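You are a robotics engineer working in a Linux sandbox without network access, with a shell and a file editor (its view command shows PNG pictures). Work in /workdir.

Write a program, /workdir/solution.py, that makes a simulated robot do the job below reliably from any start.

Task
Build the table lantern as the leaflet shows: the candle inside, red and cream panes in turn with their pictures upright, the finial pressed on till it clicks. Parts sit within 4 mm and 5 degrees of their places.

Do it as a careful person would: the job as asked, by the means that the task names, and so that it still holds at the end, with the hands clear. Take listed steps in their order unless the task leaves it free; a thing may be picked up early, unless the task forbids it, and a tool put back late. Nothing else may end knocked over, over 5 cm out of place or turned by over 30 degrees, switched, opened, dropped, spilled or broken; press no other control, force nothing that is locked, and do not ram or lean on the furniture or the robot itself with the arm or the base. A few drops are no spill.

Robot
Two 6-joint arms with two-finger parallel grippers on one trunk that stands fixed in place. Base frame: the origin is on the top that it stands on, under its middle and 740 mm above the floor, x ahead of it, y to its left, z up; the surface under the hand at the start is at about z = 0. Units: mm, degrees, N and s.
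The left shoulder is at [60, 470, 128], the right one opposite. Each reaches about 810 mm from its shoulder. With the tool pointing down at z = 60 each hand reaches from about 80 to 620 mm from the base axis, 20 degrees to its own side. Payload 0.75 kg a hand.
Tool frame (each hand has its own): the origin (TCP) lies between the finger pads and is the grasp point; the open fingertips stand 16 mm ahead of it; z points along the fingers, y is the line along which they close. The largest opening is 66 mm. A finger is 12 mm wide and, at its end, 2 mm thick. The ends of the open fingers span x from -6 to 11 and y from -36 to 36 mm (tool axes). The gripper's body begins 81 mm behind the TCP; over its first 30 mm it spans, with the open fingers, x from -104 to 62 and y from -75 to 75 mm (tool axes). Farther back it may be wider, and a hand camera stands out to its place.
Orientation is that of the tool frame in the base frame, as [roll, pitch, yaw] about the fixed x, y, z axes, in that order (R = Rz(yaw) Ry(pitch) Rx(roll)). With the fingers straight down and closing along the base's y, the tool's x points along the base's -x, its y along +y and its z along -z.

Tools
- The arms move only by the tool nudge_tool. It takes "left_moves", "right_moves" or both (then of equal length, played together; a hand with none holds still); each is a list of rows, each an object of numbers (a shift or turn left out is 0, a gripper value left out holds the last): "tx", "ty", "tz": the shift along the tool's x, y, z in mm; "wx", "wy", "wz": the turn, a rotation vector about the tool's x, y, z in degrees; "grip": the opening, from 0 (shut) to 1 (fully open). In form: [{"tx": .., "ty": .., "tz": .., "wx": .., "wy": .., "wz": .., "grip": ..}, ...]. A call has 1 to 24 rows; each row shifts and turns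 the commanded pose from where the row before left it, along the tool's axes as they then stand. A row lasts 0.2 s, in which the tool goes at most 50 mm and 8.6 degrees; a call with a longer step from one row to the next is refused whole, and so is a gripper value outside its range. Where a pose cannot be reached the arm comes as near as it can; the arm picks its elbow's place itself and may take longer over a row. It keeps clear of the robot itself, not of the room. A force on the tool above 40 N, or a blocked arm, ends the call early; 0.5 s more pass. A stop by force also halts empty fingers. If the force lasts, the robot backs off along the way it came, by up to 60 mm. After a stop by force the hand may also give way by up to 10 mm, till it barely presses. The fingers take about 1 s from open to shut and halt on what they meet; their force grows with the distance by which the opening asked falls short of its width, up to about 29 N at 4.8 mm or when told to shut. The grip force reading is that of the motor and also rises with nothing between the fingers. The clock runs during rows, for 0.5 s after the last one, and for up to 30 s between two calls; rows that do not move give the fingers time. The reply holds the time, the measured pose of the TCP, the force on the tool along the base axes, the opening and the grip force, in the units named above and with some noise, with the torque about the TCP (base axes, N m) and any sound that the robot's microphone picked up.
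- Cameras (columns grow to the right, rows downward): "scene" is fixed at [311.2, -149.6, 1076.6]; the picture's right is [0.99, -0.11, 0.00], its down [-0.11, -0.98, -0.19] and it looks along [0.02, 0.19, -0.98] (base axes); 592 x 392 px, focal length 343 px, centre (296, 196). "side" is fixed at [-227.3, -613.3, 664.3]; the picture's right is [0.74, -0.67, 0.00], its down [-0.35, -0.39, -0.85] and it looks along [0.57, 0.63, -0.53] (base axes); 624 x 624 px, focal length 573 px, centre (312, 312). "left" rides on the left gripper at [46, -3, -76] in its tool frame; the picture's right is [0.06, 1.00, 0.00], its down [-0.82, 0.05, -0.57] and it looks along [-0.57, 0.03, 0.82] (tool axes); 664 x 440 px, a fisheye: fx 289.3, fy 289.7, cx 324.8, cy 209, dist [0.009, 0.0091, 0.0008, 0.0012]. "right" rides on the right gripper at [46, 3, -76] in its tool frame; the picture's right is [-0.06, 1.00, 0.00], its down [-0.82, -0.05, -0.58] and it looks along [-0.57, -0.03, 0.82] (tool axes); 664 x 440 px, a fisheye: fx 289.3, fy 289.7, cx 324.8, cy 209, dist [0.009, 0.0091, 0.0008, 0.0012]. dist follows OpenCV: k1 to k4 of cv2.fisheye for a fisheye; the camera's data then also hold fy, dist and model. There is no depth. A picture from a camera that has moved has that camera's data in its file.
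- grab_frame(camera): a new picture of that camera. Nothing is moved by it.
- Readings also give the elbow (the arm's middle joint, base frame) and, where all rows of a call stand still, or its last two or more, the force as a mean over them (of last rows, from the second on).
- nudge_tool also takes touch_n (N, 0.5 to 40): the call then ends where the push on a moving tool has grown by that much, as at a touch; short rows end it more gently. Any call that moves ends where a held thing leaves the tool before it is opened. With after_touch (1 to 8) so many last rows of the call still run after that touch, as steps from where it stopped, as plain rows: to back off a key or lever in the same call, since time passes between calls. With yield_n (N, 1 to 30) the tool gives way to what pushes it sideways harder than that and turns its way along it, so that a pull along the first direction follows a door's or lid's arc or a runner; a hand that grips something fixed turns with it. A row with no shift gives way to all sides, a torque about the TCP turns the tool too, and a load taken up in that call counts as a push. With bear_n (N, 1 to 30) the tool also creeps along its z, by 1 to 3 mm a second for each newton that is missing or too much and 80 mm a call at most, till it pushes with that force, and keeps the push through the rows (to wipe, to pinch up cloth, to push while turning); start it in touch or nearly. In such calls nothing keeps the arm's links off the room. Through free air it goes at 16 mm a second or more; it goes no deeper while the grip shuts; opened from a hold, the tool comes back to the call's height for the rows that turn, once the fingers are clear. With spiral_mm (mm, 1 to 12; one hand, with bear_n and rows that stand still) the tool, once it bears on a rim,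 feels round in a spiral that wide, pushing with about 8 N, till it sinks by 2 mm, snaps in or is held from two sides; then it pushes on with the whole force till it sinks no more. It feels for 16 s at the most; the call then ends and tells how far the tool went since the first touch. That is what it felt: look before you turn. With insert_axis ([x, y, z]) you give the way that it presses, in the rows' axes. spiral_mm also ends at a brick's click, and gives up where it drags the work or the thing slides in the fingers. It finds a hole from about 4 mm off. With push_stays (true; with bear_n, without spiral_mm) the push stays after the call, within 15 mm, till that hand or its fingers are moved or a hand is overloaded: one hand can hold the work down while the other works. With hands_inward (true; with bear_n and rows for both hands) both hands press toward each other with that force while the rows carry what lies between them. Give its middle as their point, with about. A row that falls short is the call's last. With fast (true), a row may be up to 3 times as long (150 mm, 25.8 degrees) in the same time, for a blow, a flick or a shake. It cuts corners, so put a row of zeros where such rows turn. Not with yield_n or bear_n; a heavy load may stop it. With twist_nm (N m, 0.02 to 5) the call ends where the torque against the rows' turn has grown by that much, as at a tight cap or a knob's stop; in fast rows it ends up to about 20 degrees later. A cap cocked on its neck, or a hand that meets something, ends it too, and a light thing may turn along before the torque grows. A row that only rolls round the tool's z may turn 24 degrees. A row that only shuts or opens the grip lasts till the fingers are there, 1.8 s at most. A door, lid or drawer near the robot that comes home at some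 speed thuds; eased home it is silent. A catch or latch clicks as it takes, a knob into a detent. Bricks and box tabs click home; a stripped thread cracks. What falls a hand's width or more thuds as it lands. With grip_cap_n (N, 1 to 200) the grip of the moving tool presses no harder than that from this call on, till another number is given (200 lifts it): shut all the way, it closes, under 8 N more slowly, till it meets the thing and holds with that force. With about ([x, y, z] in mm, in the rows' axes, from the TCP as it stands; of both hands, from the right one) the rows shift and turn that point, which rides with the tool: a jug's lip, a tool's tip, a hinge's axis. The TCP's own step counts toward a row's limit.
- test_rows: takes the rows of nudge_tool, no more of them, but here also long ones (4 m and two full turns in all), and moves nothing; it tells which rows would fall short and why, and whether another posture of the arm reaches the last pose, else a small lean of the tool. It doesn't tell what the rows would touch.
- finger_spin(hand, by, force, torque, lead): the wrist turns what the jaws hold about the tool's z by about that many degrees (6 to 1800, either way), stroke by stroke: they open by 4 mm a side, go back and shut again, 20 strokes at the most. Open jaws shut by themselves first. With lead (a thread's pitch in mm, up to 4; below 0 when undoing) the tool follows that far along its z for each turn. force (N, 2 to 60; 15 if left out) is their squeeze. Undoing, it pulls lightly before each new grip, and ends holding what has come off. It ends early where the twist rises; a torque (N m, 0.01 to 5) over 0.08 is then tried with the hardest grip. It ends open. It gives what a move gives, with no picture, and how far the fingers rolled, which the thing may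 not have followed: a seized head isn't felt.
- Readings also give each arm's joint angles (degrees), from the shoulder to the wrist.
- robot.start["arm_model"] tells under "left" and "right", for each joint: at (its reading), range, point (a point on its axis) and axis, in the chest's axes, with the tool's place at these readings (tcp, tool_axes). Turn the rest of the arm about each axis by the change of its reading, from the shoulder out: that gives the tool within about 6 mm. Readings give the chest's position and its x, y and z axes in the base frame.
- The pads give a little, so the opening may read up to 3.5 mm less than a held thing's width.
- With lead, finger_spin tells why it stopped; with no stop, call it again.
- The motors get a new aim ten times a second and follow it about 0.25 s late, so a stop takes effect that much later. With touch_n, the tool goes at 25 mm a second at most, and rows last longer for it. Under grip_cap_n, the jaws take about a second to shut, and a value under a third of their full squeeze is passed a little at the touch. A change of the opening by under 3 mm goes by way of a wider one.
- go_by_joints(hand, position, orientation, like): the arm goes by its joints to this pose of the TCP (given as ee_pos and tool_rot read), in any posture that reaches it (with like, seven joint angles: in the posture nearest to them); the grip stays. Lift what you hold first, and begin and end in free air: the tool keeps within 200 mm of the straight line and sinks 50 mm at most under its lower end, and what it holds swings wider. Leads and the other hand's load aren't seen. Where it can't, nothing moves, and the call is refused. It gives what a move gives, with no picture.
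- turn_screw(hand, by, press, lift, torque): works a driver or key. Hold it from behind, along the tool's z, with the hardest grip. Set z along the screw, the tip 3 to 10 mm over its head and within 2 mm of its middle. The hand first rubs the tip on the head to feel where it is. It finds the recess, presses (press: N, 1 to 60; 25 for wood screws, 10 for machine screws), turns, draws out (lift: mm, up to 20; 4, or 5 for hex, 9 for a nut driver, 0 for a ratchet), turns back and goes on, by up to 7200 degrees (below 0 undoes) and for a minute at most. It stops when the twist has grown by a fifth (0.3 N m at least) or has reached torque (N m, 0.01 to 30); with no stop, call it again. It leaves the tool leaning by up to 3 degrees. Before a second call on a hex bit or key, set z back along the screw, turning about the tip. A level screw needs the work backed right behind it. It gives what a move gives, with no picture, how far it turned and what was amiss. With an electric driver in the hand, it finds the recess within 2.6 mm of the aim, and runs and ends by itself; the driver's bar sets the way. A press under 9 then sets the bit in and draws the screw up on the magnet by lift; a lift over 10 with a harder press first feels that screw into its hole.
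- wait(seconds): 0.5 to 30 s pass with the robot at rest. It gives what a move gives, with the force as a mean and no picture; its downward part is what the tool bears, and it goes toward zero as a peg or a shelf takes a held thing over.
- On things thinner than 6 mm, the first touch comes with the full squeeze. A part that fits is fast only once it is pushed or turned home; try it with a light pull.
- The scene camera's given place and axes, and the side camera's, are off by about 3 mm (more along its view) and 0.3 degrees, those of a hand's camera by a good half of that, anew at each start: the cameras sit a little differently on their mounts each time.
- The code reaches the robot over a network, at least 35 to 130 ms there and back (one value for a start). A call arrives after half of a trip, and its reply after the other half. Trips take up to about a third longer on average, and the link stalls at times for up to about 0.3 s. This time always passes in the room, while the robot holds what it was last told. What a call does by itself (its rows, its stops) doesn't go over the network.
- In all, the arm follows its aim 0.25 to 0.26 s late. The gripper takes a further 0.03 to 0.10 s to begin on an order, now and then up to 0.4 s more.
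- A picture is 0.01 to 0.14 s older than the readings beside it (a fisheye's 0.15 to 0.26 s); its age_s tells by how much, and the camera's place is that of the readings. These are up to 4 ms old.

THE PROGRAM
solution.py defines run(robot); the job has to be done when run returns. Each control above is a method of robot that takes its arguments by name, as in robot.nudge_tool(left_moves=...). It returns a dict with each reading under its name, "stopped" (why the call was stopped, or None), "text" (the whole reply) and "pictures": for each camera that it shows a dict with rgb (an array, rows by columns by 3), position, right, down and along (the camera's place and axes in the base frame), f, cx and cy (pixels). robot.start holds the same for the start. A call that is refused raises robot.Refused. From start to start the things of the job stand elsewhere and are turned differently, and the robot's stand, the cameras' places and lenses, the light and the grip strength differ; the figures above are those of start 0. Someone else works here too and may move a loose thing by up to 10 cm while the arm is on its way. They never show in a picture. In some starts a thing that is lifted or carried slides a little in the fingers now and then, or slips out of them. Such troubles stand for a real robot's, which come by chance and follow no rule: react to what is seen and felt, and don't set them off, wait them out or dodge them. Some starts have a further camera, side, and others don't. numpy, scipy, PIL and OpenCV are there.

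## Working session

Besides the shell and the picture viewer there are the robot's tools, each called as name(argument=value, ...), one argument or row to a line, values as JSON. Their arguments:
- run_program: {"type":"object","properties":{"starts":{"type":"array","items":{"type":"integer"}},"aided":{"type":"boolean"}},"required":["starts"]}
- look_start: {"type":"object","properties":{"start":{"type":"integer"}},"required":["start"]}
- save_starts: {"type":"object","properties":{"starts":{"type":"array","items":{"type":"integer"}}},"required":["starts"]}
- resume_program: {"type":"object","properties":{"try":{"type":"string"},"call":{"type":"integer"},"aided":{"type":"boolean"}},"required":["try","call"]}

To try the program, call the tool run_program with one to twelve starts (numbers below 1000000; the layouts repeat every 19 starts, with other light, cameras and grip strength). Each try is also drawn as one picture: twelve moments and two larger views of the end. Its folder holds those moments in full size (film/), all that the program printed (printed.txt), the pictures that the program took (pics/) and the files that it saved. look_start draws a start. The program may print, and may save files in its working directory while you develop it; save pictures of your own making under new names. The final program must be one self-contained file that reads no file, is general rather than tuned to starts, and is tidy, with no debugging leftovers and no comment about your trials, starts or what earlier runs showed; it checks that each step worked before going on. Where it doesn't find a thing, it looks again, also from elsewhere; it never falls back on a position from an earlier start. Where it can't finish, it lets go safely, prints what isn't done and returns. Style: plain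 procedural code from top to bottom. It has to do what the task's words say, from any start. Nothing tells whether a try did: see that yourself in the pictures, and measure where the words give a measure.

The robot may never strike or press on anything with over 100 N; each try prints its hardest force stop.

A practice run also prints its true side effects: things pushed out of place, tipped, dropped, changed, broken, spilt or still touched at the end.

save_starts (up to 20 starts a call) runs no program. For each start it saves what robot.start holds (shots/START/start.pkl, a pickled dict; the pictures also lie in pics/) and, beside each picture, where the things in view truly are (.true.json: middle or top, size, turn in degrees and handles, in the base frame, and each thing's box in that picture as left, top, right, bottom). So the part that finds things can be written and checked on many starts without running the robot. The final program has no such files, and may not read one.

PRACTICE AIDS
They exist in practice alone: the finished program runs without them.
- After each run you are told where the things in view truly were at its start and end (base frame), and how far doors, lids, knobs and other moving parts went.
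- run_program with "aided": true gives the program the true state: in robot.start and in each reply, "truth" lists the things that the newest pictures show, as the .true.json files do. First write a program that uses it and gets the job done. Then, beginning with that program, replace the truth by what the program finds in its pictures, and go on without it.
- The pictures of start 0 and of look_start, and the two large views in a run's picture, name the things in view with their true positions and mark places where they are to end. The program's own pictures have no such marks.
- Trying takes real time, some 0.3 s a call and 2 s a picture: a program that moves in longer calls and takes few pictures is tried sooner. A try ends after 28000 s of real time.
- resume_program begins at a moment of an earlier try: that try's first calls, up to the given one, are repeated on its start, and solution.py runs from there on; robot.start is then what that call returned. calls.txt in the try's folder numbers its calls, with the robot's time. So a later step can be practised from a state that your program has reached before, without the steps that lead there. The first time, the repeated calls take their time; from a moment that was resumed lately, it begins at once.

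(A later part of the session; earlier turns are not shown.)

```bash
cd /workdir; grep -vE "tray|settle|travel|go_on" runs/022_start6/log.txt | cut -c1-160 | sed -n '/neither arm can move the finial/,$p' | tail -52
```

```text
     fit 63 roof 0.83 455 [-3.45 -0.36  8.55 -1.71 -0.19 -2.99]
     fit 63 roof 0.84 455 [-3.45 -0.36  8.54 -1.72  0.02 12.01]
     fit 63 roof 0.84 455 [ -3.45  -0.36   8.54  -1.67  -0.44 -17.99]
     fit 63 roof 0.84 455 [-3.47 -0.34  8.53 -1.76  0.26 26.96]
     fit 63 roof 0.84 455 [-3.45 -0.36  8.53 -1.72  0.24 26.99]
     fit 63 roof 0.62 458 [-1.37 -0.83  5.83 -0.55 -0.74  0.9 ]
 443.2 confirm_large roof [362.5 335. ]
     fit 66 roof 0.23 340 [11.44  3.29  2.67  2.58 -2.57 10.03]
     fit 66 roof 0.27 360 [ 11.25 -21.27   3.1   -0.44  -2.55   0.44]
     fit 66 roof 0.23 363 [ 12.81 -19.1    1.42  -0.91  -3.22 -16.35]
     fit 66 roof 0.28 342 [  9.06 -19.44   4.03   0.98  -0.98   8.51]
     fit 66 roof 0.25 365 [  9.   -16.98   5.51  -0.42  -1.76  14.08]
 454.7 confirm_large roof [355. 220.]
     fit 68 roof 0.28 363 [ 17.41 -16.58   2.51   0.26   4.17  -2.32]
     fit 68 roof 0.22 347 [14.37  1.04  3.39 -4.5   2.12 -5.08]
     fit 68 roof 0.22 343 [17.96  2.68  5.36 -2.18 -1.69  9.73]
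     fit 68 roof 0.25 350 [ 21.01 -15.74  -2.23   1.71   1.84  -1.19]
     fit 68 roof 0.26 336 [19.93  0.54  1.71 -3.56 -1.5   3.44]
 466.7 confirm_large roof [ 317.5 -355. ]
     fit 70 roof 0.84 442 [ -9.29 -23.     8.11  -1.76  -0.11  -0.03]
     fit 70 roof 0.84 442 [ -9.28 -23.     8.1   -1.77   0.12  14.96]
     fit 70 roof 0.84 442 [ -9.29 -23.     8.11  -1.74  -0.33 -15.02]
     fit 70 roof 0.84 441 [ -9.29 -22.99   8.11  -1.68  -0.56 -30.04]
     fit 70 roof 0.44 445 [ -3.02 -21.76  -4.79  -3.53  -1.52 -30.92]
     fit 70 roof 0.82 443 [ -8.66 -22.73   7.06  -1.5   -0.57  -0.03]
The lantern: roof [ 304.88 -373.95    5.      0.      0.    -32.72] 0.0
 471.2  plan roof 0.20 right top 10 0 300.0 60
 473.6   grip right 60 60.2
     fit 71 roof 0.89 425 [ 3.03 -2.52  6.3  -1.84  0.03 -0.03]
     fit 72 roof 0.87 368 [-0.23 -2.59  5.1  -1.02  0.24 -0.01]
 487.9   grip right 0 33.2
 490.6 !! stopped in row 3 (right hand): the held thing left the tool; the commanded pose is now the measured one | None [[0.8, -0.5, -0.1], [0.5, 0.6, 3.0]] [6
 492.6   grip right 60 60.2
Trying again: the roof slipped out of the fingers.
 492.6 locate roof
 498.6 TRUE move brass finial [224.0, -322.0, 16.0] 15.0 -> [225.0, -323.0, 16.0] 13.0 106
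 498.6 confirm_large roof [ 317.5 -377.5]
     fit 74 roof 0.84 455 [-6.71 -0.47  6.   -1.43  0.3   0.68]
     fit 74 roof 0.84 455 [-6.71 -0.47  6.   -1.38  0.48 15.68]
     fit 74 roof 0.84 455 [ -6.71  -0.47   6.    -1.47   0.11 -14.31]
     fit 74 roof 0.25 449 [-7.09 -1.61  6.78 -2.48  0.69  9.94]
     fit 74 roof 0.25 453 [-6.8  -0.52  6.18 -1.46  0.5  -2.03]
     fit 74 roof 0.79 456 [-6.23 -0.24  5.18 -1.17 -0.18 -0.04]
The lantern: roof [ 308.55 -375.29    5.      0.      0.    -32.17] 0.0
 501.5  plan roof 0.19 right top 10 0 300.0 60
 503.9   grip right 60 60.2
     fit 75 roof 0.89 419 [ 1.35  0.34  3.68 -0.85  0.31  0.07]
     fit 76 roof 0.86 362 [-0.32 -1.29  3.28 -0.59  0.38  0.07]
 517.0   grip right 0 33.2
 519.8 !! stopped in row 3 (right hand): the held thing left the tool; the commanded pose is now the measured one | None [[-0.5, 0.5, 0.3], [0.6, 0.1, 3.5]] [66
 521.8   grip right 60 60.2
Not done the roof slipped out of the fingers
```

```bash
cd /workdir; grep -vE "tray|settle|travel|go_on|fit |grip .* (62|66|38|32|36|50) " runs/022_start14/log.txt | cut -c1-130 | sed -n '/mount candle/,$p' | awk '!/plan/ || !/inf/' | uniq -f1 | head -130
```

```text
  73.1 == mount candle
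  73.1  plan candle 0.00 right top 10 0 60.0 90
  86.4   grip right 0 36.6
  96.0   grip right 0 0.0
Trying again: the candle slipped out of the fingers.
  98.9 == mount candle
  98.9 locate candle
 103.1 TRUE move battery candle [143.0, -148.0, 91.0] 14.0 -> [127.0, -167.0, 19.0] -42.0 90
 103.1 confirm_small candle [ 130. -170.]
    loose candle (array([ 149.19, -139.4 ,   16.07]), array([-0.65, -0.76,  0.03]))
 106.0 == set_aside candle
 106.0  plan candle 2.81 right side 60 -14 180 0
 121.8   grip right 0 36.5
 141.7 locate candle
 146.8 TRUE move battery candle [117.0, -152.0, 80.0] -45.0 -> [129.0, -161.0, 38.0] -45.0 0
 146.8 confirm_small candle [ 127.5 -162.5]
    loose candle (array([ 126.95, -161.72,   -1.07]), array([0., 0., 1.]))
 149.7  plan candle 0.03 right top 10 0 345.0 90
 164.3   grip right 0 36.2
 184.3   try from [ 0.61 -0.23 22.45  0.1  -0.1  -0.15] in hand [ 0.07  0.3  -0.65 -0.   -0.68  0.  ]
 188.3   try -> True
    candle sits off by [0.06 0.19 0.08 0.05 0.48 0.01]
   TRUE battery candle off [ 0. -0.] foot 10.0 tilt 0 yaw 27.0
 192.7 == set_aside finial
 192.7  plan finial 0.27 left top 10 0 0.0 15
 213.1   grip left 0 25.1
 222.9   grip left 0 0.0
Trying again: the finial slipped out of the fingers
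 225.6 locate finial
 230.3 TRUE move brass finial [386.0, 80.0, 58.0] 88.0 -> [395.0, 123.0, 12.0] -27.0 90
 230.3 confirm_small finial [387.5 120. ]
    loose finial (array([382.22, 107.98,  12.06]), array([0.46, 0.89, 0.01]))
 233.4 == set_aside finial
 233.4  plan finial 4.23 left side 115 -90 180 -60
 233.4  plan finial 4.36 left side 115 -90 180 -105
 233.4  plan finial 4.42 left side 115 -90 180 15
 233.4  plan finial 4.45 left side 115 -90 180 -135
 233.4  plan finial 4.56 left side 115 -90 180 -135
 233.4  plan finial 4.49 left side 115 -90 180 45
 233.4  plan finial 4.49 left side 115 -90 180 60
 233.4  plan finial 4.49 left side 115 -90 180 75
 233.4  plan finial 4.43 left side 115 -90 180 180
 233.4  plan finial 4.36 left side 115 -90 180 -150
 233.4  plan finial 4.53 left side 115 -90 180 165
 233.4  plan finial 4.29 left side 115 -90 180 -135
 252.7   grip left 0 23.4
 272.3 locate finial
 275.8 TRUE move brass finial [367.0, 129.0, 54.0] 32.0 -> [365.0, 129.0, 12.0] 30.0 90
 275.8 confirm_small finial [365. 125.]
    loose finial (array([370.64, 113.17,  11.52]), array([-0.5 ,  0.86, -0.02]))
 278.7 == set_aside finial
 278.7  plan finial 4.05 left side 115 -90 180 -60
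 278.7  plan finial 4.21 left side 115 -90 180 -105
 278.7  plan finial 4.25 left side 115 -90 180 -120
 278.7  plan finial 4.29 left side 115 -90 180 30
 278.7  plan finial 4.38 left side 115 -90 180 -135
 278.7  plan finial 4.27 left side 115 -90 180 180
 278.7  plan finial 4.32 left side 115 -90 180 60
 278.7  plan finial 4.26 left side 115 -90 180 180
 278.7  plan finial 4.12 left side 115 -90 180 -120
 278.7  plan finial 4.36 left side 115 -90 180 75
 278.7  plan finial 4.30 left side 115 -90 180 180
 278.7  plan finial 4.25 left side 115 -90 180 180
 294.0   grip left 0 23.3
 308.9 locate finial
 312.3 TRUE move brass finial [367.0, 130.0, 55.0] 31.0 -> [364.0, 130.0, 12.0] 30.0 90
 312.3 confirm_small finial [362.5 125. ]
    loose finial (array([370.04, 113.87,  11.16]), array([-0.5 ,  0.86, -0.02]))
Trying again: neither arm can carry the finial to its place.
 315.2 locate finial
 320.1 confirm_small finial [362.5 125. ]
    loose finial (array([370.12, 114.18,  11.2 ]), array([-0.51,  0.86, -0.02]))
 323.0 == set_aside finial
 323.0  plan finial 4.05 left side 115 -90 180 -60
 323.0  plan finial 4.21 left side 115 -90 180 -105
 323.0  plan finial 4.24 left side 115 -90 180 -120
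 323.0  plan finial 4.29 left side 115 -90 180 30
 323.0  plan finial 4.38 left side 115 -90 180 -135
 323.0  plan finial 4.27 left side 115 -90 180 180
 323.0  plan finial 4.31 left side 115 -90 180 60
 323.0  plan finial 4.25 left side 115 -90 180 180
 323.0  plan finial 4.27 left side 115 -90 180 180
 323.0  plan finial 4.36 left side 115 -90 180 75
 323.0  plan finial 4.04 left side 115 -90 180 -105
 323.0  plan finial 4.25 left side 115 -90 180 180
 339.9   grip left 0 23.3
 357.5 locate finial
 360.6 TRUE move brass finial [109.0, 263.0, 56.0] -15.0 -> [109.0, 260.0, 12.0] -16.0 90
 360.6 confirm_small finial [100.  252.5]
    loose finial (array([ 96.21, 238.56,  12.09]), array([ 0.26,  0.97, -0.01]))
 363.5 == set_aside finial
 363.5  plan finial 4.16 left side 115 -90 180 -120
 363.5  plan finial 4.13 left side 115 -90 180 -120
 363.5  plan finial 4.10 left side 115 -90 180 -90
 363.5  plan finial 4.17 left side 115 -90 180 -105
 363.5  plan finial 4.12 left side 115 -90 180 -135
 363.5  plan finial 4.19 left side 115 -90 180 -165
 363.5  plan finial 4.11 left side 115 -90 180 -150
 363.5  plan finial 4.03 left side 115 -90 180 -120
 363.5  plan finial 4.05 left side 115 -90 180 -120
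 363.5  plan finial 4.03 left side 115 -90 180 -105
 363.5  plan finial 4.03 left side 115 -90 180 -120
 363.5  plan finial 4.58 left side 115 -90 180 -90
 381.4   grip left 0 23.3
 396.9 locate finial
 399.9 TRUE move brass finial [9.0, 262.0, 51.0] -13.0 -> [8.0, 262.0, 12.0] -16.0 90
 399.9 confirm_small finial [ -2.5 250. ]
    loose finial (array([ -6.  , 238.67,  12.57]), array([ 0.26,  0.97, -0.02]))
Trying again: neither arm can carry the finial to its place.
 402.8 locate finial
 407.8 confirm_small finial [ -2.5 250. ]
    loose finial (array([ -6.11, 239.48,  13.05]), array([0.27, 0.96, 0.02]))
 410.8 == set_aside finial
 410.8  plan finial 4.08 left side 115 -90 180 -150
 410.8  plan finial 4.01 left side 115 -90 180 -120
 410.8  plan finial 4.00 left side 115 -90 180 -120
 410.8  plan finial 4.10 left side 115 -90 180 -135
 410.8  plan finial 4.03 left side 115 -90 180 -105
 410.8  plan finial 4.07 left side 115 -90 180 -135
 410.8  plan finial 4.00 left side 115 -90 180 -90
 410.8  plan finial 4.17 left side 115 -90 180 -105
 410.8  plan finial 4.06 left side 115 -90 180 -120
 410.8  plan finial 4.13 left side 115 -90 180 -120
 410.8  plan finial 4.10 left side 115 -90 180 -120
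 410.8  plan finial 4.42 left side 115 -90 180 -120
 426.2   grip left 0 23.3
 441.3 locate finial
 444.4 TRUE move brass finial [-12.0, 234.0, 52.0] -29.0 -> [-11.0, 235.0, 12.0] -31.0 90
 444.4 confirm_small finial [-22.5 225. ]
    loose finial (array([-29.77, 213.92,  12.28]), array([ 0.5 ,  0.86, -0.01]))
```

```bash
cd /workdir && ls && wc -l src/* && cat mk.py ed.py dg.sh
```

```text
bak
cal.py
core.py
core_v018.py
dev.py
dg.sh
dv.py
e1.py
e2.py
e3.py
e4.py
e5.py
ed.py
exp
f1.py
f2.py
f3.py
f4.py
f5.py
lay.py
lg.py
lib0.py
mk.py
mont.py
o1.txt
o2.txt
off.py
pics
runs
shots
solution.py
src
st1.py
st2.py
st3.py
st4.py
start0
t1.py
t10.py
t11.py
t12.py
t13.py
t14.py
t15.py
t16.py
t2.py
t3.py
t4.py
t5.py
t6.py
t7.py
t8.py
t9.py
tune.py
v
   116 src/a_geom.py
    68 src/b_cam.py
   174 src/c_fit.py
   173 src/d_parts.py
    72 src/e_kin.py
   223 src/f_arm.py
   105 src/g_find.py
   199 src/h_room.py
   192 src/i_plan.py
   334 src/j_look.py
   538 src/k_job.py
  2194 total
import sys,glob
fs=sorted(glob.glob('/workdir/src/[a-y]_*.py'))
src=''.join(open(f).read() for f in fs)
open('/workdir/core.py','w').write(src)
if len(sys.argv)>1: open('/workdir/solution.py','w').write(src+''.join(open(a).read() for a in sys.argv[1:]))
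def sub(f,a,b,n=1):
    f=f if '/' in f or '.' in f else __import__('glob').glob('/workdir/src/%s_*.py'%f)[0]
    s=open(f).read(); assert s.count(a)>=1,(f,a); open(f,'w').write(s.replace(a,b) if n==0 else s.replace(a,b,n))
def redef(f,name,new):
    "replace a top-level def"
    import re
    f=__import__('glob').glob('/workdir/src/%s_*.py'%f)[0];s=open(f).read()
    m=re.search(r'^def %s\(.*?(?=^\S|\Z)'%name,s[0:],re.S|re.M); 
    i=s.index('def %s('%name); j=re.compile(r'^[^\s]',re.M).search(s,i+4); j=j.start() if j else len(s)
    open(f,'w').write(s[:i]+(new.strip('\n')+'\n\n\n' if new else '')+s[j:])
#!/bin/bash
for r in "$@"; do echo -n "#### $r: "; grep -E "TRUE move|==|Trying again|!!|try ->|locate|Not done|Error" runs/$r/log.txt | sed 's/^ *[0-9.]* *try -> True/T/; s/^ *[0-9.]* *try -> False/F/; s/^ *[0-9.]* == mount \(.\)\(.\).*/\1\2:/; s/^ *[0-9.]* !! None | snap.*/snap/; s/^ *[0-9.]* locate \(..\).*/L\1/; s/^Trying again: \(.*\)/<\1>/' | tr '\n' ' ' | sed 's/  */ /g; s/: /:/g; s/\([TF]\) \([TF]\)/\1\2/g;s/\([TF]\) \([TF]\)/\1\2/g'; echo; done
```

```bash
cd /workdir && cat src/k_job.py
```

```text
# ---------------------------------------------------------------- taking parts and setting them down

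def seat_turns(part):
    """A post's hole is in view only from outside the panes, or straight through the gap between them."""
    return POST_TURNS if part['kind'] == 'post' else part['turns']


def plan_carry(world, part, goal, lift, styles=('top',), more=()):
    """The arm, the hold, and the part's turns at both ends that make for the easiest carry to a goal."""
    start, around = part_pose(world, part), surroundings(world, [part['name']], more)
    clearing, turns = 130 if part['frame'] == 'rack' else 50, part['turns'] if lean_of(start) < 45 else (0, 180)
    best = dict(cost=np.inf)
    for hold in [hold for hold in part['holds'] if hold['style'] in styles and (hold['style'] != 'side' or lean_of(start) > 8)]:
        for side in SIDES:
            cost, end = hold['cost'] + 2 * part['misses'].count(hold['style']), tipped(part, hold['tilt'])
            if cost < best['cost']:
                first, a = easiest(world, side, [turned(start, yaw) @ hold['grasp'] for yaw in turns], clearing, around, hold['open'])
                cost += first
            if cost < best['cost']:
                second, b = easiest(world, side, [turned(goal, yaw) @ end @ hold['grasp'] for yaw in seat_turns(part)], lift, around)
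                if cost + second < best['cost']:
                    best = dict(cost=cost + second, side=side, hold=hold, turn=turns[a], end=flat(0, 0, 0, seat_turns(part)[b]) @ end)
    return best


def find_standing(world, view, part):
    """Where a waiting part stands in a hand's picture, or None."""
    if part['kind'] == 'roof':
        return see(world, view, 'roof')
    if part['frame'] is None:
        see_tray(world, view)
        T = see_part(world, view, part, part['at'], (3, 3, 1.5), 0.7 if lean_of(part['at']) < 8 else 3.0)
        T = None if T is None else resting(T)
    else:
        see(world, view, part['frame'])
        T = see_part(world, view, part, part_pose(world, part), (1.2, 1.2, 0.7), 0.8)
    if T is not None:
        part['at'] = inv(frame_pose(world, part['frame'])) @ T
    return T


def grip(world, part, plan):
    """Closes the fingers on a part, looking at it twice on the way down."""
    side, hold = plan['side'], plan['hold']
    grasp = flat(0, 0, 0, plan['turn']) @ hold['grasp']
    set_grip(world, side, hold['open'])
    T = part_pose(world, part)
    for go, height in ((travel, 70), (straight, 30)):
        go(world, side, raised(T @ grasp, height))
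        T = find_standing(world, hand_view(world, side), part)
        if T is None:
            part['found'] = False
            raise Trouble('the %s is not where it was' % part['name'])
    if room_for(surroundings(world, [part['name']]), apply(T @ grasp, finger_points(hold['open']))) < 1.5:
        raise Trouble('the fingers have no room at the %s' % part['name'])
    part['misses'].append(hold['style'])
    straight(world, side, raised(T @ grasp, 10))
    settle(world, side, T @ grasp, 1.0, tries=3)
    if (tool_pose(world, side) - T @ grasp)[2, 3] < 3.5:
        set_grip(world, side, 0)
    if abs(world[side]['opening'] - hold['width']) > 2.5:
        set_grip(world, side, hold['open'])
        rise(world, side, 40)
        raise Trouble('the fingers did not close on the %s as they should' % part['name'])
    T = turned(T, plan['turn'])
    at = inv(tool_pose(world, side)) @ T
    part.update(home=(part['frame'], inv(frame_pose(world, part['frame'])) @ T), frame=side, at=at, grasped=at, hold=hold, misses=[])
    world['known'].discard(part['name'])


def lift_off(world, part):
    side, world['sounds'] = part['frame'], ''
    rise(world, side, 30, 6)
    rise(world, side, 30)
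    see_held(world, hand_view(world, side), part, fresh=True)


def carry(world, part, T, stride, **how):
    straight(world, part['frame'], T @ inv(part['at']), stride, **how)


def line_up(world, part, T, tolerance):
    """Brings the foot of a held part to within the tolerance of where it is at T."""
    if norm((part_pose(world, part) - T)[:3, 3] * (1, 1, 0.3)) > tolerance:
        settle(world, part['frame'], T @ inv(part['at']), tolerance, part['at'][:3, 3])


def let_go(world, part, frame, at):
    side = part['frame']
    set_grip(world, side, part['hold']['let go'])
    note_place(world, part, frame, at)
    rise(world, side, 36)


def set_down(world, part):
    """Puts a held part back where it was taken, or on the spot chosen for it."""
    side, (frame, at) = part['frame'], part['home']
    spot = frame_pose(world, frame) @ at
    travel(world, side, raised(spot, 40) @ inv(part['at']))
    see_held(world, hand_view(world, side), part)
    carry(world, part, raised(spot, 24), 8)
    line_up(world, part, raised(spot, 18), 1.0)
    for height in (5, -2):
        carry(world, part, raised(spot, height), 2.5, mover=go_on)
    let_go(world, part, frame, at)
    part['found'] = frame is not None


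def free_hands(world, but=None):
    for part in [held_part(world, side) for side in SIDES]:
        if part and not (part is but and part['hold']['style'] == 'top'):
            set_down(world, part)


def off_line(points, a, b):
    """The distances of points from the lines from a to b."""
    run = b - a
    share = np.clip(((points - a) * run).sum(-1) / np.maximum((run * run).sum(-1), 1e-6), 0, 1)
    return norm(points - a - share[..., None] * run, axis=-1)


def set_aside(world, part, plinth_goal=None):
    """Moves the candle or the finial to a free spot away from the plinth and its way; if it lies, stands it up where that can be done."""
    here, plinth = middle_of(world, part)[:2], thing_pose(world, 'plinth')[:2, 3]
    places = MAP_POINTS[48:240:10, 70:-70:10].reshape(-1, 2)
    bodies = work_bodies(world, [part['name']]) + tray_bodies(world) + wall_bodies(world)
    room = distances(stacked(bodies), np.c_[places, np.full(len(places), 6)])
    clear = off_line(places, plinth, plinth if plinth_goal is None else plinth_goal) > 190
    places = places[(room > 50) & clear & (norm(places, axis=1) > 160)]
    reach = np.min([norm(places - shoulder_of(world, side)[:2], axis=1) for side in SIDES], 0)
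    best = dict(cost=np.inf)
    for place in places[np.argsort(norm(places - here, axis=1) + np.abs(reach - 340))[:36:3]]:
        if best['cost'] > 3:
            spot = flat(*place, level_at(world, place))
            best = min(best, dict(plan_carry(world, part, spot, 50, ('top', 'ball', 'side')), spot=spot), key=lambda plan: plan['cost'])
    if best['cost'] == np.inf:
        part['found'] = False
        raise Trouble('neither arm can move the %s' % part['name'])
    grip(world, part, best)
    part['home'] = None, best['spot'] @ best['end']
    lift_off(world, part)
    set_down(world, part)
    locate(world, part['name'])


# ---------------------------------------------------------------- mounting parts

WALL_TOP = DECK - PEG + POST_HEIGHT
PECKS = np.r_[np.zeros((3, 3)), ring(0.8, 0, 4), np.zeros((1, 3)), ring(1.6, 0, 6, 15)]


def base_of(part):
    return 'roof' if part['kind'] == 'finial' else 'plinth'


def outside_of(part, seat):
    """A post comes down outside the panes and then goes in between them."""
    return pose(16.0 * (part['kind'] == 'post') * seat[:3, 3] * (1, 1, 0) / HOLE_RING) @ seat


def approach_height(part, seat):
    """How far over its seat a part is clear of all that is built."""
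    return (WALL_TOP - seat[2, 3] if part['kind'] in ('pane', 'post') else part['depth']) + MARGIN + 4


def clicked(world):
    return 'snap' in world['sounds'] or 'click' in world['sounds']


def look_past(world, part):
    """Measures in one picture how a part lies in the hand and where the thing is that it goes onto."""
    view, frame = hand_view(world, part['frame']), base_of(part)
    see_held(world, view, part)
    if part['kind'] == 'roof':
        return thing_pose(world, frame), view
    loosen(world, frame, 0.25, 0.12)
    return see_lantern(world, view) if frame == 'plinth' else see(world, view, frame), view


def sight_from(world, part, T):
    """How well the hand's camera, with the tool at T, would see past the part that it holds."""
    side, frame = part['frame'], base_of(part)
    view = dict(world[side]['lens'], T=T @ camera_mount(world, side), blocks=finger_bodies(T, part['hold']['width']))
    held = [(body, T @ part['at']) for body in part['bodies']]
    outline = lantern_outline(world) if frame == 'plinth' else roof_outline
    count = len(visible_edges(view, outline, thing_pose(world, frame), held + work_bodies(world, with_load(world, frame))))
    behind_foot = on_level(view, project(view, apply(T @ part['at'], ring(10, 0))), 0.0)
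    dim = part['kind'] == 'post' and hidden(view['T'][:3, 3], behind_foot, work_bodies(world)).any()
    return min(count, 120) - 70 * dim


def stood_off(world, part, T):
    """A pose of the tool beside T from which the camera has a good view."""
    if part['kind'] == 'roof':
        return T
    side, level, around, best = part['frame'], flat(0, 0, 0, bearing_of(-T[:3, 0])), surroundings(world), (-np.inf, T)
    for back, aside in [(back, aside) for back in (0, 45, 90, 135) for aside in (0, -55, 55, -110, 110)]:
        there = pose(apply(level, (-back, aside, 0))) @ T
        worth = sight_from(world, part, there) - 0.12 * np.hypot(back, aside)
        if worth > best[0]:
            worth -= 8 * stance_cost(world, side, there, 0, around)
        if worth > best[0] and moving_room(world, side, joints_at(world, side, there), around) > 10:
            best = worth, there
    return best[1]


def try_seat(world, part, aim):
    """Lowers a part from just above its seat. True if it went in; else it is lifted again."""
    depth = part['depth']
    carry(world, part, raised(aim, depth - 6), 2.5, mover=go_on)
    if (part_pose(world, part) - aim)[2, 3] < depth - 1.5:
        carry(world, part, raised(aim, depth - part['carried']), 3, mover=go_on)
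        base = look_past(world, part)[0]
        miss = (inv(aim if base is None else base @ part['seat']) @ part_pose(world, part))[:3, 3]
        if (miss[2] < depth - 3.5 and norm(miss[:2]) < 4.5) or (part['kind'] == 'finial' and clicked(world)):
            return True
    carry(world, part, raised(aim, depth + 10), 5, learning=False)
    return False


def lower_into(world, part):
    """Brings a held part into its seat, trying places close by if it catches on the rim."""
    frame, seat = base_of(part), part['seat']
    outside = outside_of(part, seat)
    high, low, hover = approach_height(part, seat), part['depth'] + 16, part['depth'] + 6
    travel(world, part['frame'], stood_off(world, part, raised(thing_pose(world, frame) @ outside, high) @ inv(part['at'])))
    base, view = look_past(world, part)
    if base is None:
        loosen(world, frame, 7, 4)
        base = see(world, view, frame)
    if base is None:
        locate(world, frame)
        raise Trouble('the %s was not where it had been' % frame)
    carry(world, part, raised(base @ outside, high), 25)
    line_up(world, part, raised(base @ outside, high - 6), 3.0)
    if high > low + 20:
        carry(world, part, raised(base @ outside, low), 12)
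        base = look_past(world, part)[0]
        if base is not None:
            line_up(world, part, raised(base @ outside, low - 6), 1.0)
            carry(world, part, raised(base @ seat, low - 2), 4)
    for _ in range(2 if part['kind'] == 'post' else 4):
        peck = seat @ pose(part['play'] * PECKS[part['tries'] % len(PECKS)])
        if base is not None:
            line_up(world, part, raised(base @ peck, hover), 1.0)
            base = look_past(world, part)[0]
        if base is None:
            break
        line_up(world, part, raised(base @ peck, hover), 0.4 * part['play'])
        part['tries'] += 1
        if try_seat(world, part, base @ peck):
            return
    carry(world, part, raised(thing_pose(world, frame) @ outside, low), 4)
    raise Trouble('the %s does not go into its place' % part['name'])


def press_home(world, side):
    """Presses the finial down, a little at a time, till it clicks."""
    for _ in range(7):
        path = line_path(world, side, [raised(tool_pose(world, side), -2.5)], 1.5)
        if clicked(world) or path is None or not go_on(world, side, path):
            return


def seat_miss(world, view, part):
    """How far a hand's picture shows a part to be from its seat, or None if it does not show it there."""
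    if part['kind'] == 'roof':
        T, seat = see(world, view, 'roof'), thing_pose(world, 'plinth') @ part['seat']
    else:
        base = see(world, view, part['frame'])
        base = thing_pose(world, part['frame']) if base is None else base
        seat = base @ part['seat']
        T = see_part(world, view, part, seat, (0.8, 0.8, 3), 1.5)
        if T is not None:
            part['at'] = inv(base) @ T
    return None if T is None else motion(inv(seat) @ T)


def sits_well(miss):
    return miss is not None and norm(miss[:3]) < 3.5 and norm(miss[3:]) < 4.5


def check_seat(world, part, side):
    """Looks at a part that has been put in place, and again from elsewhere if it seems amiss."""
    miss = seat_miss(world, hand_view(world, side), part)
    for side, swing in ((side, 0), (side, 50), (side, -50), (other(side), 0)):
        if not sits_well(miss):
            view = look_at(world, side, middle_of(world, part), swing, 150)
            again = view and seat_miss(world, view, part)
            miss = miss if again is None else again
    part['seated'] = sits_well(miss) or (part['kind'] == 'finial' and clicked(world))
    part['found'] = part['seated'] or miss is not None


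def find_again(world, part):
    """Looks for a lost part: in its seat or in the rack if it was last near there, else everywhere."""
    lost = part_pose(world, part)[:2, 3]
    side = nearest_free_side(world, lost)
    if part['seat'] is not None and norm((thing_pose(world, base_of(part)) @ part['seat'])[:2, 3] - lost) < 20:
        note_place(world, part, base_of(part), part['seat'])
        look_at(world, side, middle_of(world, part))
        check_seat(world, part, side)
    elif part['home'][0] == 'rack':
        note_place(world, part, *part['home'])
        loosen(world, 'rack', 3, 1)
        views = (look_at(world, 'left', middle_of(world, part), swing, 190) for swing in (0, 50, -50))
        part['found'] = any(view and find_standing(world, view, part) is not None for view in views)
    if not part['found'] and part['name'] in ROUND_THINGS:
        locate(world, part['name'])
    if not part['found']:
        raise Trouble('the %s cannot be found' % part['name'])


def plan_mount(world, part, base, seat, more=()):
    """Plans the carry to a seat. A candle or finial that is hard to take as it lies is set aside first."""
    for moves_left in (2, 1, 0):
        plan = plan_carry(world, part, base @ outside_of(part, seat), approach_height(part, seat), more=more)
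        if plan['cost'] < (4 if moves_left == 2 else np.inf) or part['frame'] is not None or not moves_left:
            break
        set_aside(world, part)
    if plan['cost'] == np.inf:
        raise Trouble('neither arm can carry the %s to its place' % part['name'])
    return plan


def rehearse(world, part, plan):
    """Looks at the lantern from where the hand will be when the roof hides it."""
    for height in (part['depth'] + MARGIN + 4, part['depth'] + 6):
        travel(world, plan['side'], raised(thing_pose(world, 'plinth') @ part['seat'] @ plan['hold']['grasp'], height))
        if see(world, hand_view(world, plan['side']), 'plinth') is None:
            locate(world, 'plinth')
            raise Trouble('the plinth was not where it had been')


def mount(world, part, seat):
    """Puts one part into its seat on the plinth or the roof, and looks whether it sits there."""
    frame = base_of(part)
    free_hands(world, but=part)
    if not part['found']:
        find_again(world, part)
    if part['seated']:
        return
    if part['frame'] not in SIDES:
        plan = plan_mount(world, part, thing_pose(world, frame), seat)
        part['seat'] = seat @ plan['end']
        if part['kind'] == 'roof':
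            rehearse(world, part, plan)
        grip(world, part, plan)
        lift_off(world, part)
    side, around = part['frame'], surroundings(world)
    if not (part['kind'] == 'finial' and clicked(world)):
        seats = [turned(seat, yaw) for yaw in seat_turns(part)]
        seats = seats if part['seat'] is None else [part['seat']] + seats
        poses = [thing_pose(world, frame) @ outside_of(part, T) @ inv(part['at']) for T in seats]
        costs = [stance_cost(world, side, T, approach_height(part, seat), around) for T in poses]
        part['seat'] = seats[0 if costs[0] < min(costs) + 1 else np.argmin(costs)]
        lower_into(world, part)
    if part['kind'] == 'finial':
        press_home(world, side)
    let_go(world, part, frame, part['seat'])
    check_seat(world, part, side)
    if not part['seated']:
        raise Trouble('the %s does not sit in its place' % part['name'])


def fasten_finial(world):
    """If the finial sits on its pin but has not clicked, presses it again with the fingertips on its shoulder."""
    finial = part_named(world, 'finial')
    if clicked(world):
        return
    plan = plan_carry(world, finial, part_pose(world, finial), 30, ('ball',))
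    if plan['cost'] < np.inf:
        finial['found'] = True
        grip(world, finial, plan)
        press_home(world, plan['side'])
        let_go(world, finial, 'roof', finial['seat'])
    if not clicked(world):
        raise Trouble('the finial does not click')


# ---------------------------------------------------------------- making room

LANTERN_BODY = solid(column(FLANGE_RADIUS, 0, 140, 12))


def reach_excess(world, places, left, right, trunk):
    """By how much places of the plinth are too far from either shoulder or too near the trunk."""
    away = [norm(places - shoulder_of(world, side)[:2], axis=-1) for side in SIDES]
    return np.maximum(np.maximum(away[0] - left, away[1] - right), trunk - norm(places, axis=-1))


def plinth_within(world, left, right, trunk):
    plinth = thing_pose(world, 'plinth')
    return reach_excess(world, plinth[:2, 3], left, right, trunk) <= 0 and lean_of(plinth) < 1


def building_place(world):
    """The nearest place for the plinth at which both arms can work all around it."""
    here, places = thing_pose(world, 'plinth')[:2, 3], MAP_POINTS[::2, ::2].reshape(-1, 2)
    places = places[norm(places - here, axis=1) < 260]
    rims = distances(stacked(tray_bodies(world) + wall_bodies(world)), np.c_[places, np.full(len(places), 6)])
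    cost = norm(places - here, axis=1) + 8 * np.maximum(reach_excess(world, places, 484, 558, 195), 0) \
        + 20 * np.maximum(FLANGE_RADIUS + 10 - rims, 0)
    for name in ('candle', 'finial'):
        cost += 60 * (off_line(middle_of(world, part_named(world, name))[:2], here, places) < FLANGE_RADIUS + 28)
    return places[cost.argmin()]


def drag_plinth(world, place):
    """Pinches the plinth between its well and a flat side, and slides it to the place."""
    plinth, around = thing_pose(world, 'plinth'), surroundings(world)
    pull = np.r_[place - plinth[:2, 3], 0]
    face = wrap(bearing_of(pull) - yaw_of(plinth) - 30, 60)
    face = bearing_of(pull) - yaw_of(plinth) - face
    options = []
    for side in SIDES:
        for turn, yaw, pitch in [(turn, yaw, pitch) for turn in (0, 180) for yaw in (-90, 90) for pitch in (0, 10, 20)]:
            grasp = flat(0, 0, 0, face + turn) @ grip_pose((45.5, 0, 30), yaw, pitch)
            cost = sum(stance_cost(world, side, pose(share * pull) @ plinth @ grasp, 50, around) for share in (0, 1))
            options.append((cost + pitch / 40 + turn / 360, side, grasp))
    cost, side, grasp = min(options, key=lambda option: option[0])
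    if cost == np.inf:
        raise Trouble('neither arm can draw the plinth near')
    set_grip(world, side, 66)
    travel(world, side, raised(plinth @ grasp, 70))
    plinth = see(world, hand_view(world, side), 'plinth')
    if plinth is not None:
        straight(world, side, raised(plinth @ grasp, 30))
        settle(world, side, raised(plinth @ grasp, 22), 1.2, tries=3)
    if plinth is None or see(world, hand_view(world, side), 'plinth') is None:
        rise(world, side, 50)
        locate(world, 'plinth')
        raise Trouble('the plinth was not where it had been')
    straight(world, side, plinth @ grasp, 4, mover=go_on)
    set_grip(world, side, 0)
    start = tool_pose(world, side)
    for share in (0.5, 0.8, 1.0) if abs(world[side]['opening'] - 51) < 4 else ():
        path = line_path(world, side, [pose(share * pull) @ start], 4)
        if path is None or not (drive(world, side, path, False) if share == 0.5 else go_on(world, side, path)):
            break
    drive(world, side, [world[side]['q']], False)
    set_thing(world, 'plinth', flat(*(plinth + tool_pose(world, side) - start)[:2, 3], 0, yaw_of(plinth)), 5, 4)
    set_grip(world, side, 66)
    rise(world, side, 50)
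    if see(world, look_at(world, side, apply(thing_pose(world, 'plinth'), (0, 0, DECK))), 'plinth') is None:
        locate(world, 'plinth')


def make_room(world):
    """Draws the plinth within reach, moving the candle or the finial first if it is in the way."""
    free_hands(world)
    small = [part_named(world, name) for name in ('candle', 'finial')]
    for part in small:
        if not part['found']:
            locate(world, part['name'])
    if not plinth_within(world, 492, 568, 182):
        here, place = thing_pose(world, 'plinth')[:2, 3], building_place(world)
        for part in small:
            if off_line(middle_of(world, part)[:2], here, place) < FLANGE_RADIUS + 28:
                set_aside(world, part, place)
        drag_plinth(world, place)
    if not plinth_within(world, 496, 580, 170):
        raise Trouble('the plinth is not within easy reach')


def ready_finial(world):
    """Makes sure that the finial can still be taken once the lantern's walls are up."""
    free_hands(world)
    locate(world, 'finial')
    plinth = thing_pose(world, 'plinth')
    plan_mount(world, part_named(world, 'finial'), plinth @ ROOF_SEAT, FINIAL_SEAT, [(LANTERN_BODY, plinth)])


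# ---------------------------------------------------------------- the job

def persist(step, world, *arguments, tries=8):
    for left in reversed(range(tries)):
        try:
            return step(world, *arguments)
        except Trouble as trouble:
            if not left:
                raise
            print('Trying again: %s.' % trouble)


def mount_candle(world):
    """The plinth can be drawn near only while its well is empty."""
    candle = part_named(world, 'candle')
    if not plinth_within(world, 498, 584, 168) and candle['frame'] != 'plinth':
        make_room(world)
    mount(world, candle, CANDLE_SEAT)


def build_order(world):
    """The parts after the candle with their seats, in the leaflet's order; within a step the far seats come first."""
    def far_first(seats):
        return sorted(seats, key=lambda seat: -norm((thing_pose(world, 'plinth') @ seat)[:3, 3] - shoulder_of(world, 'left')))

    def near_first(parts):
        return sorted(parts, key=lambda part: part['at'][1, 3])

    panes = [part for part in world['parts'] if part['kind'] == 'pane']
    return [*zip(near_first([pane for pane in panes if pane['red']]), far_first(PANE_SEATS[::2])),
            *zip(near_first([pane for pane in panes if not pane['red']]), far_first(PANE_SEATS[1::2])),
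            *zip(near_first([part for part in world['parts'] if part['kind'] == 'post']), far_first(POST_SEATS)),
            (part_named(world, 'roof'), ROOF_SEAT), (part_named(world, 'finial'), FINIAL_SEAT)]


def withdraw(world, side):
    """Leaves a hand empty and clear of the work. What cannot be put back is let go where it is."""
    part = held_part(world, side)
    try:
        if part:
            persist(set_down, world, part, tries=1)
    except Trouble:
        if held_part(world, side):
            let_go(world, part, None, part_pose(world, part))
    persist(park, world, side, tries=3)


def run(robot):
    world = make_world(robot)
    try:
        persist(survey, world, tries=3)
        for step in (make_room, mount_candle, ready_finial):
            persist(step, world)
        for part, seat in build_order(world):
            persist(mount, world, part, seat)
        persist(fasten_finial, world, tries=3)
        print('The lantern is built.')
    except Trouble as trouble:
        left = [part['name'] for part in world['parts'] if not part['seated']] if world['parts'] else ['any part']
        print('Not done: %s. Not in place: %s.' % (trouble, ', '.join(left) or "the finial's click"))
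    for side in SIDES:
        try:
            withdraw(world, side)
        except Trouble as trouble:
            print('Not done: %s.' % trouble)
```

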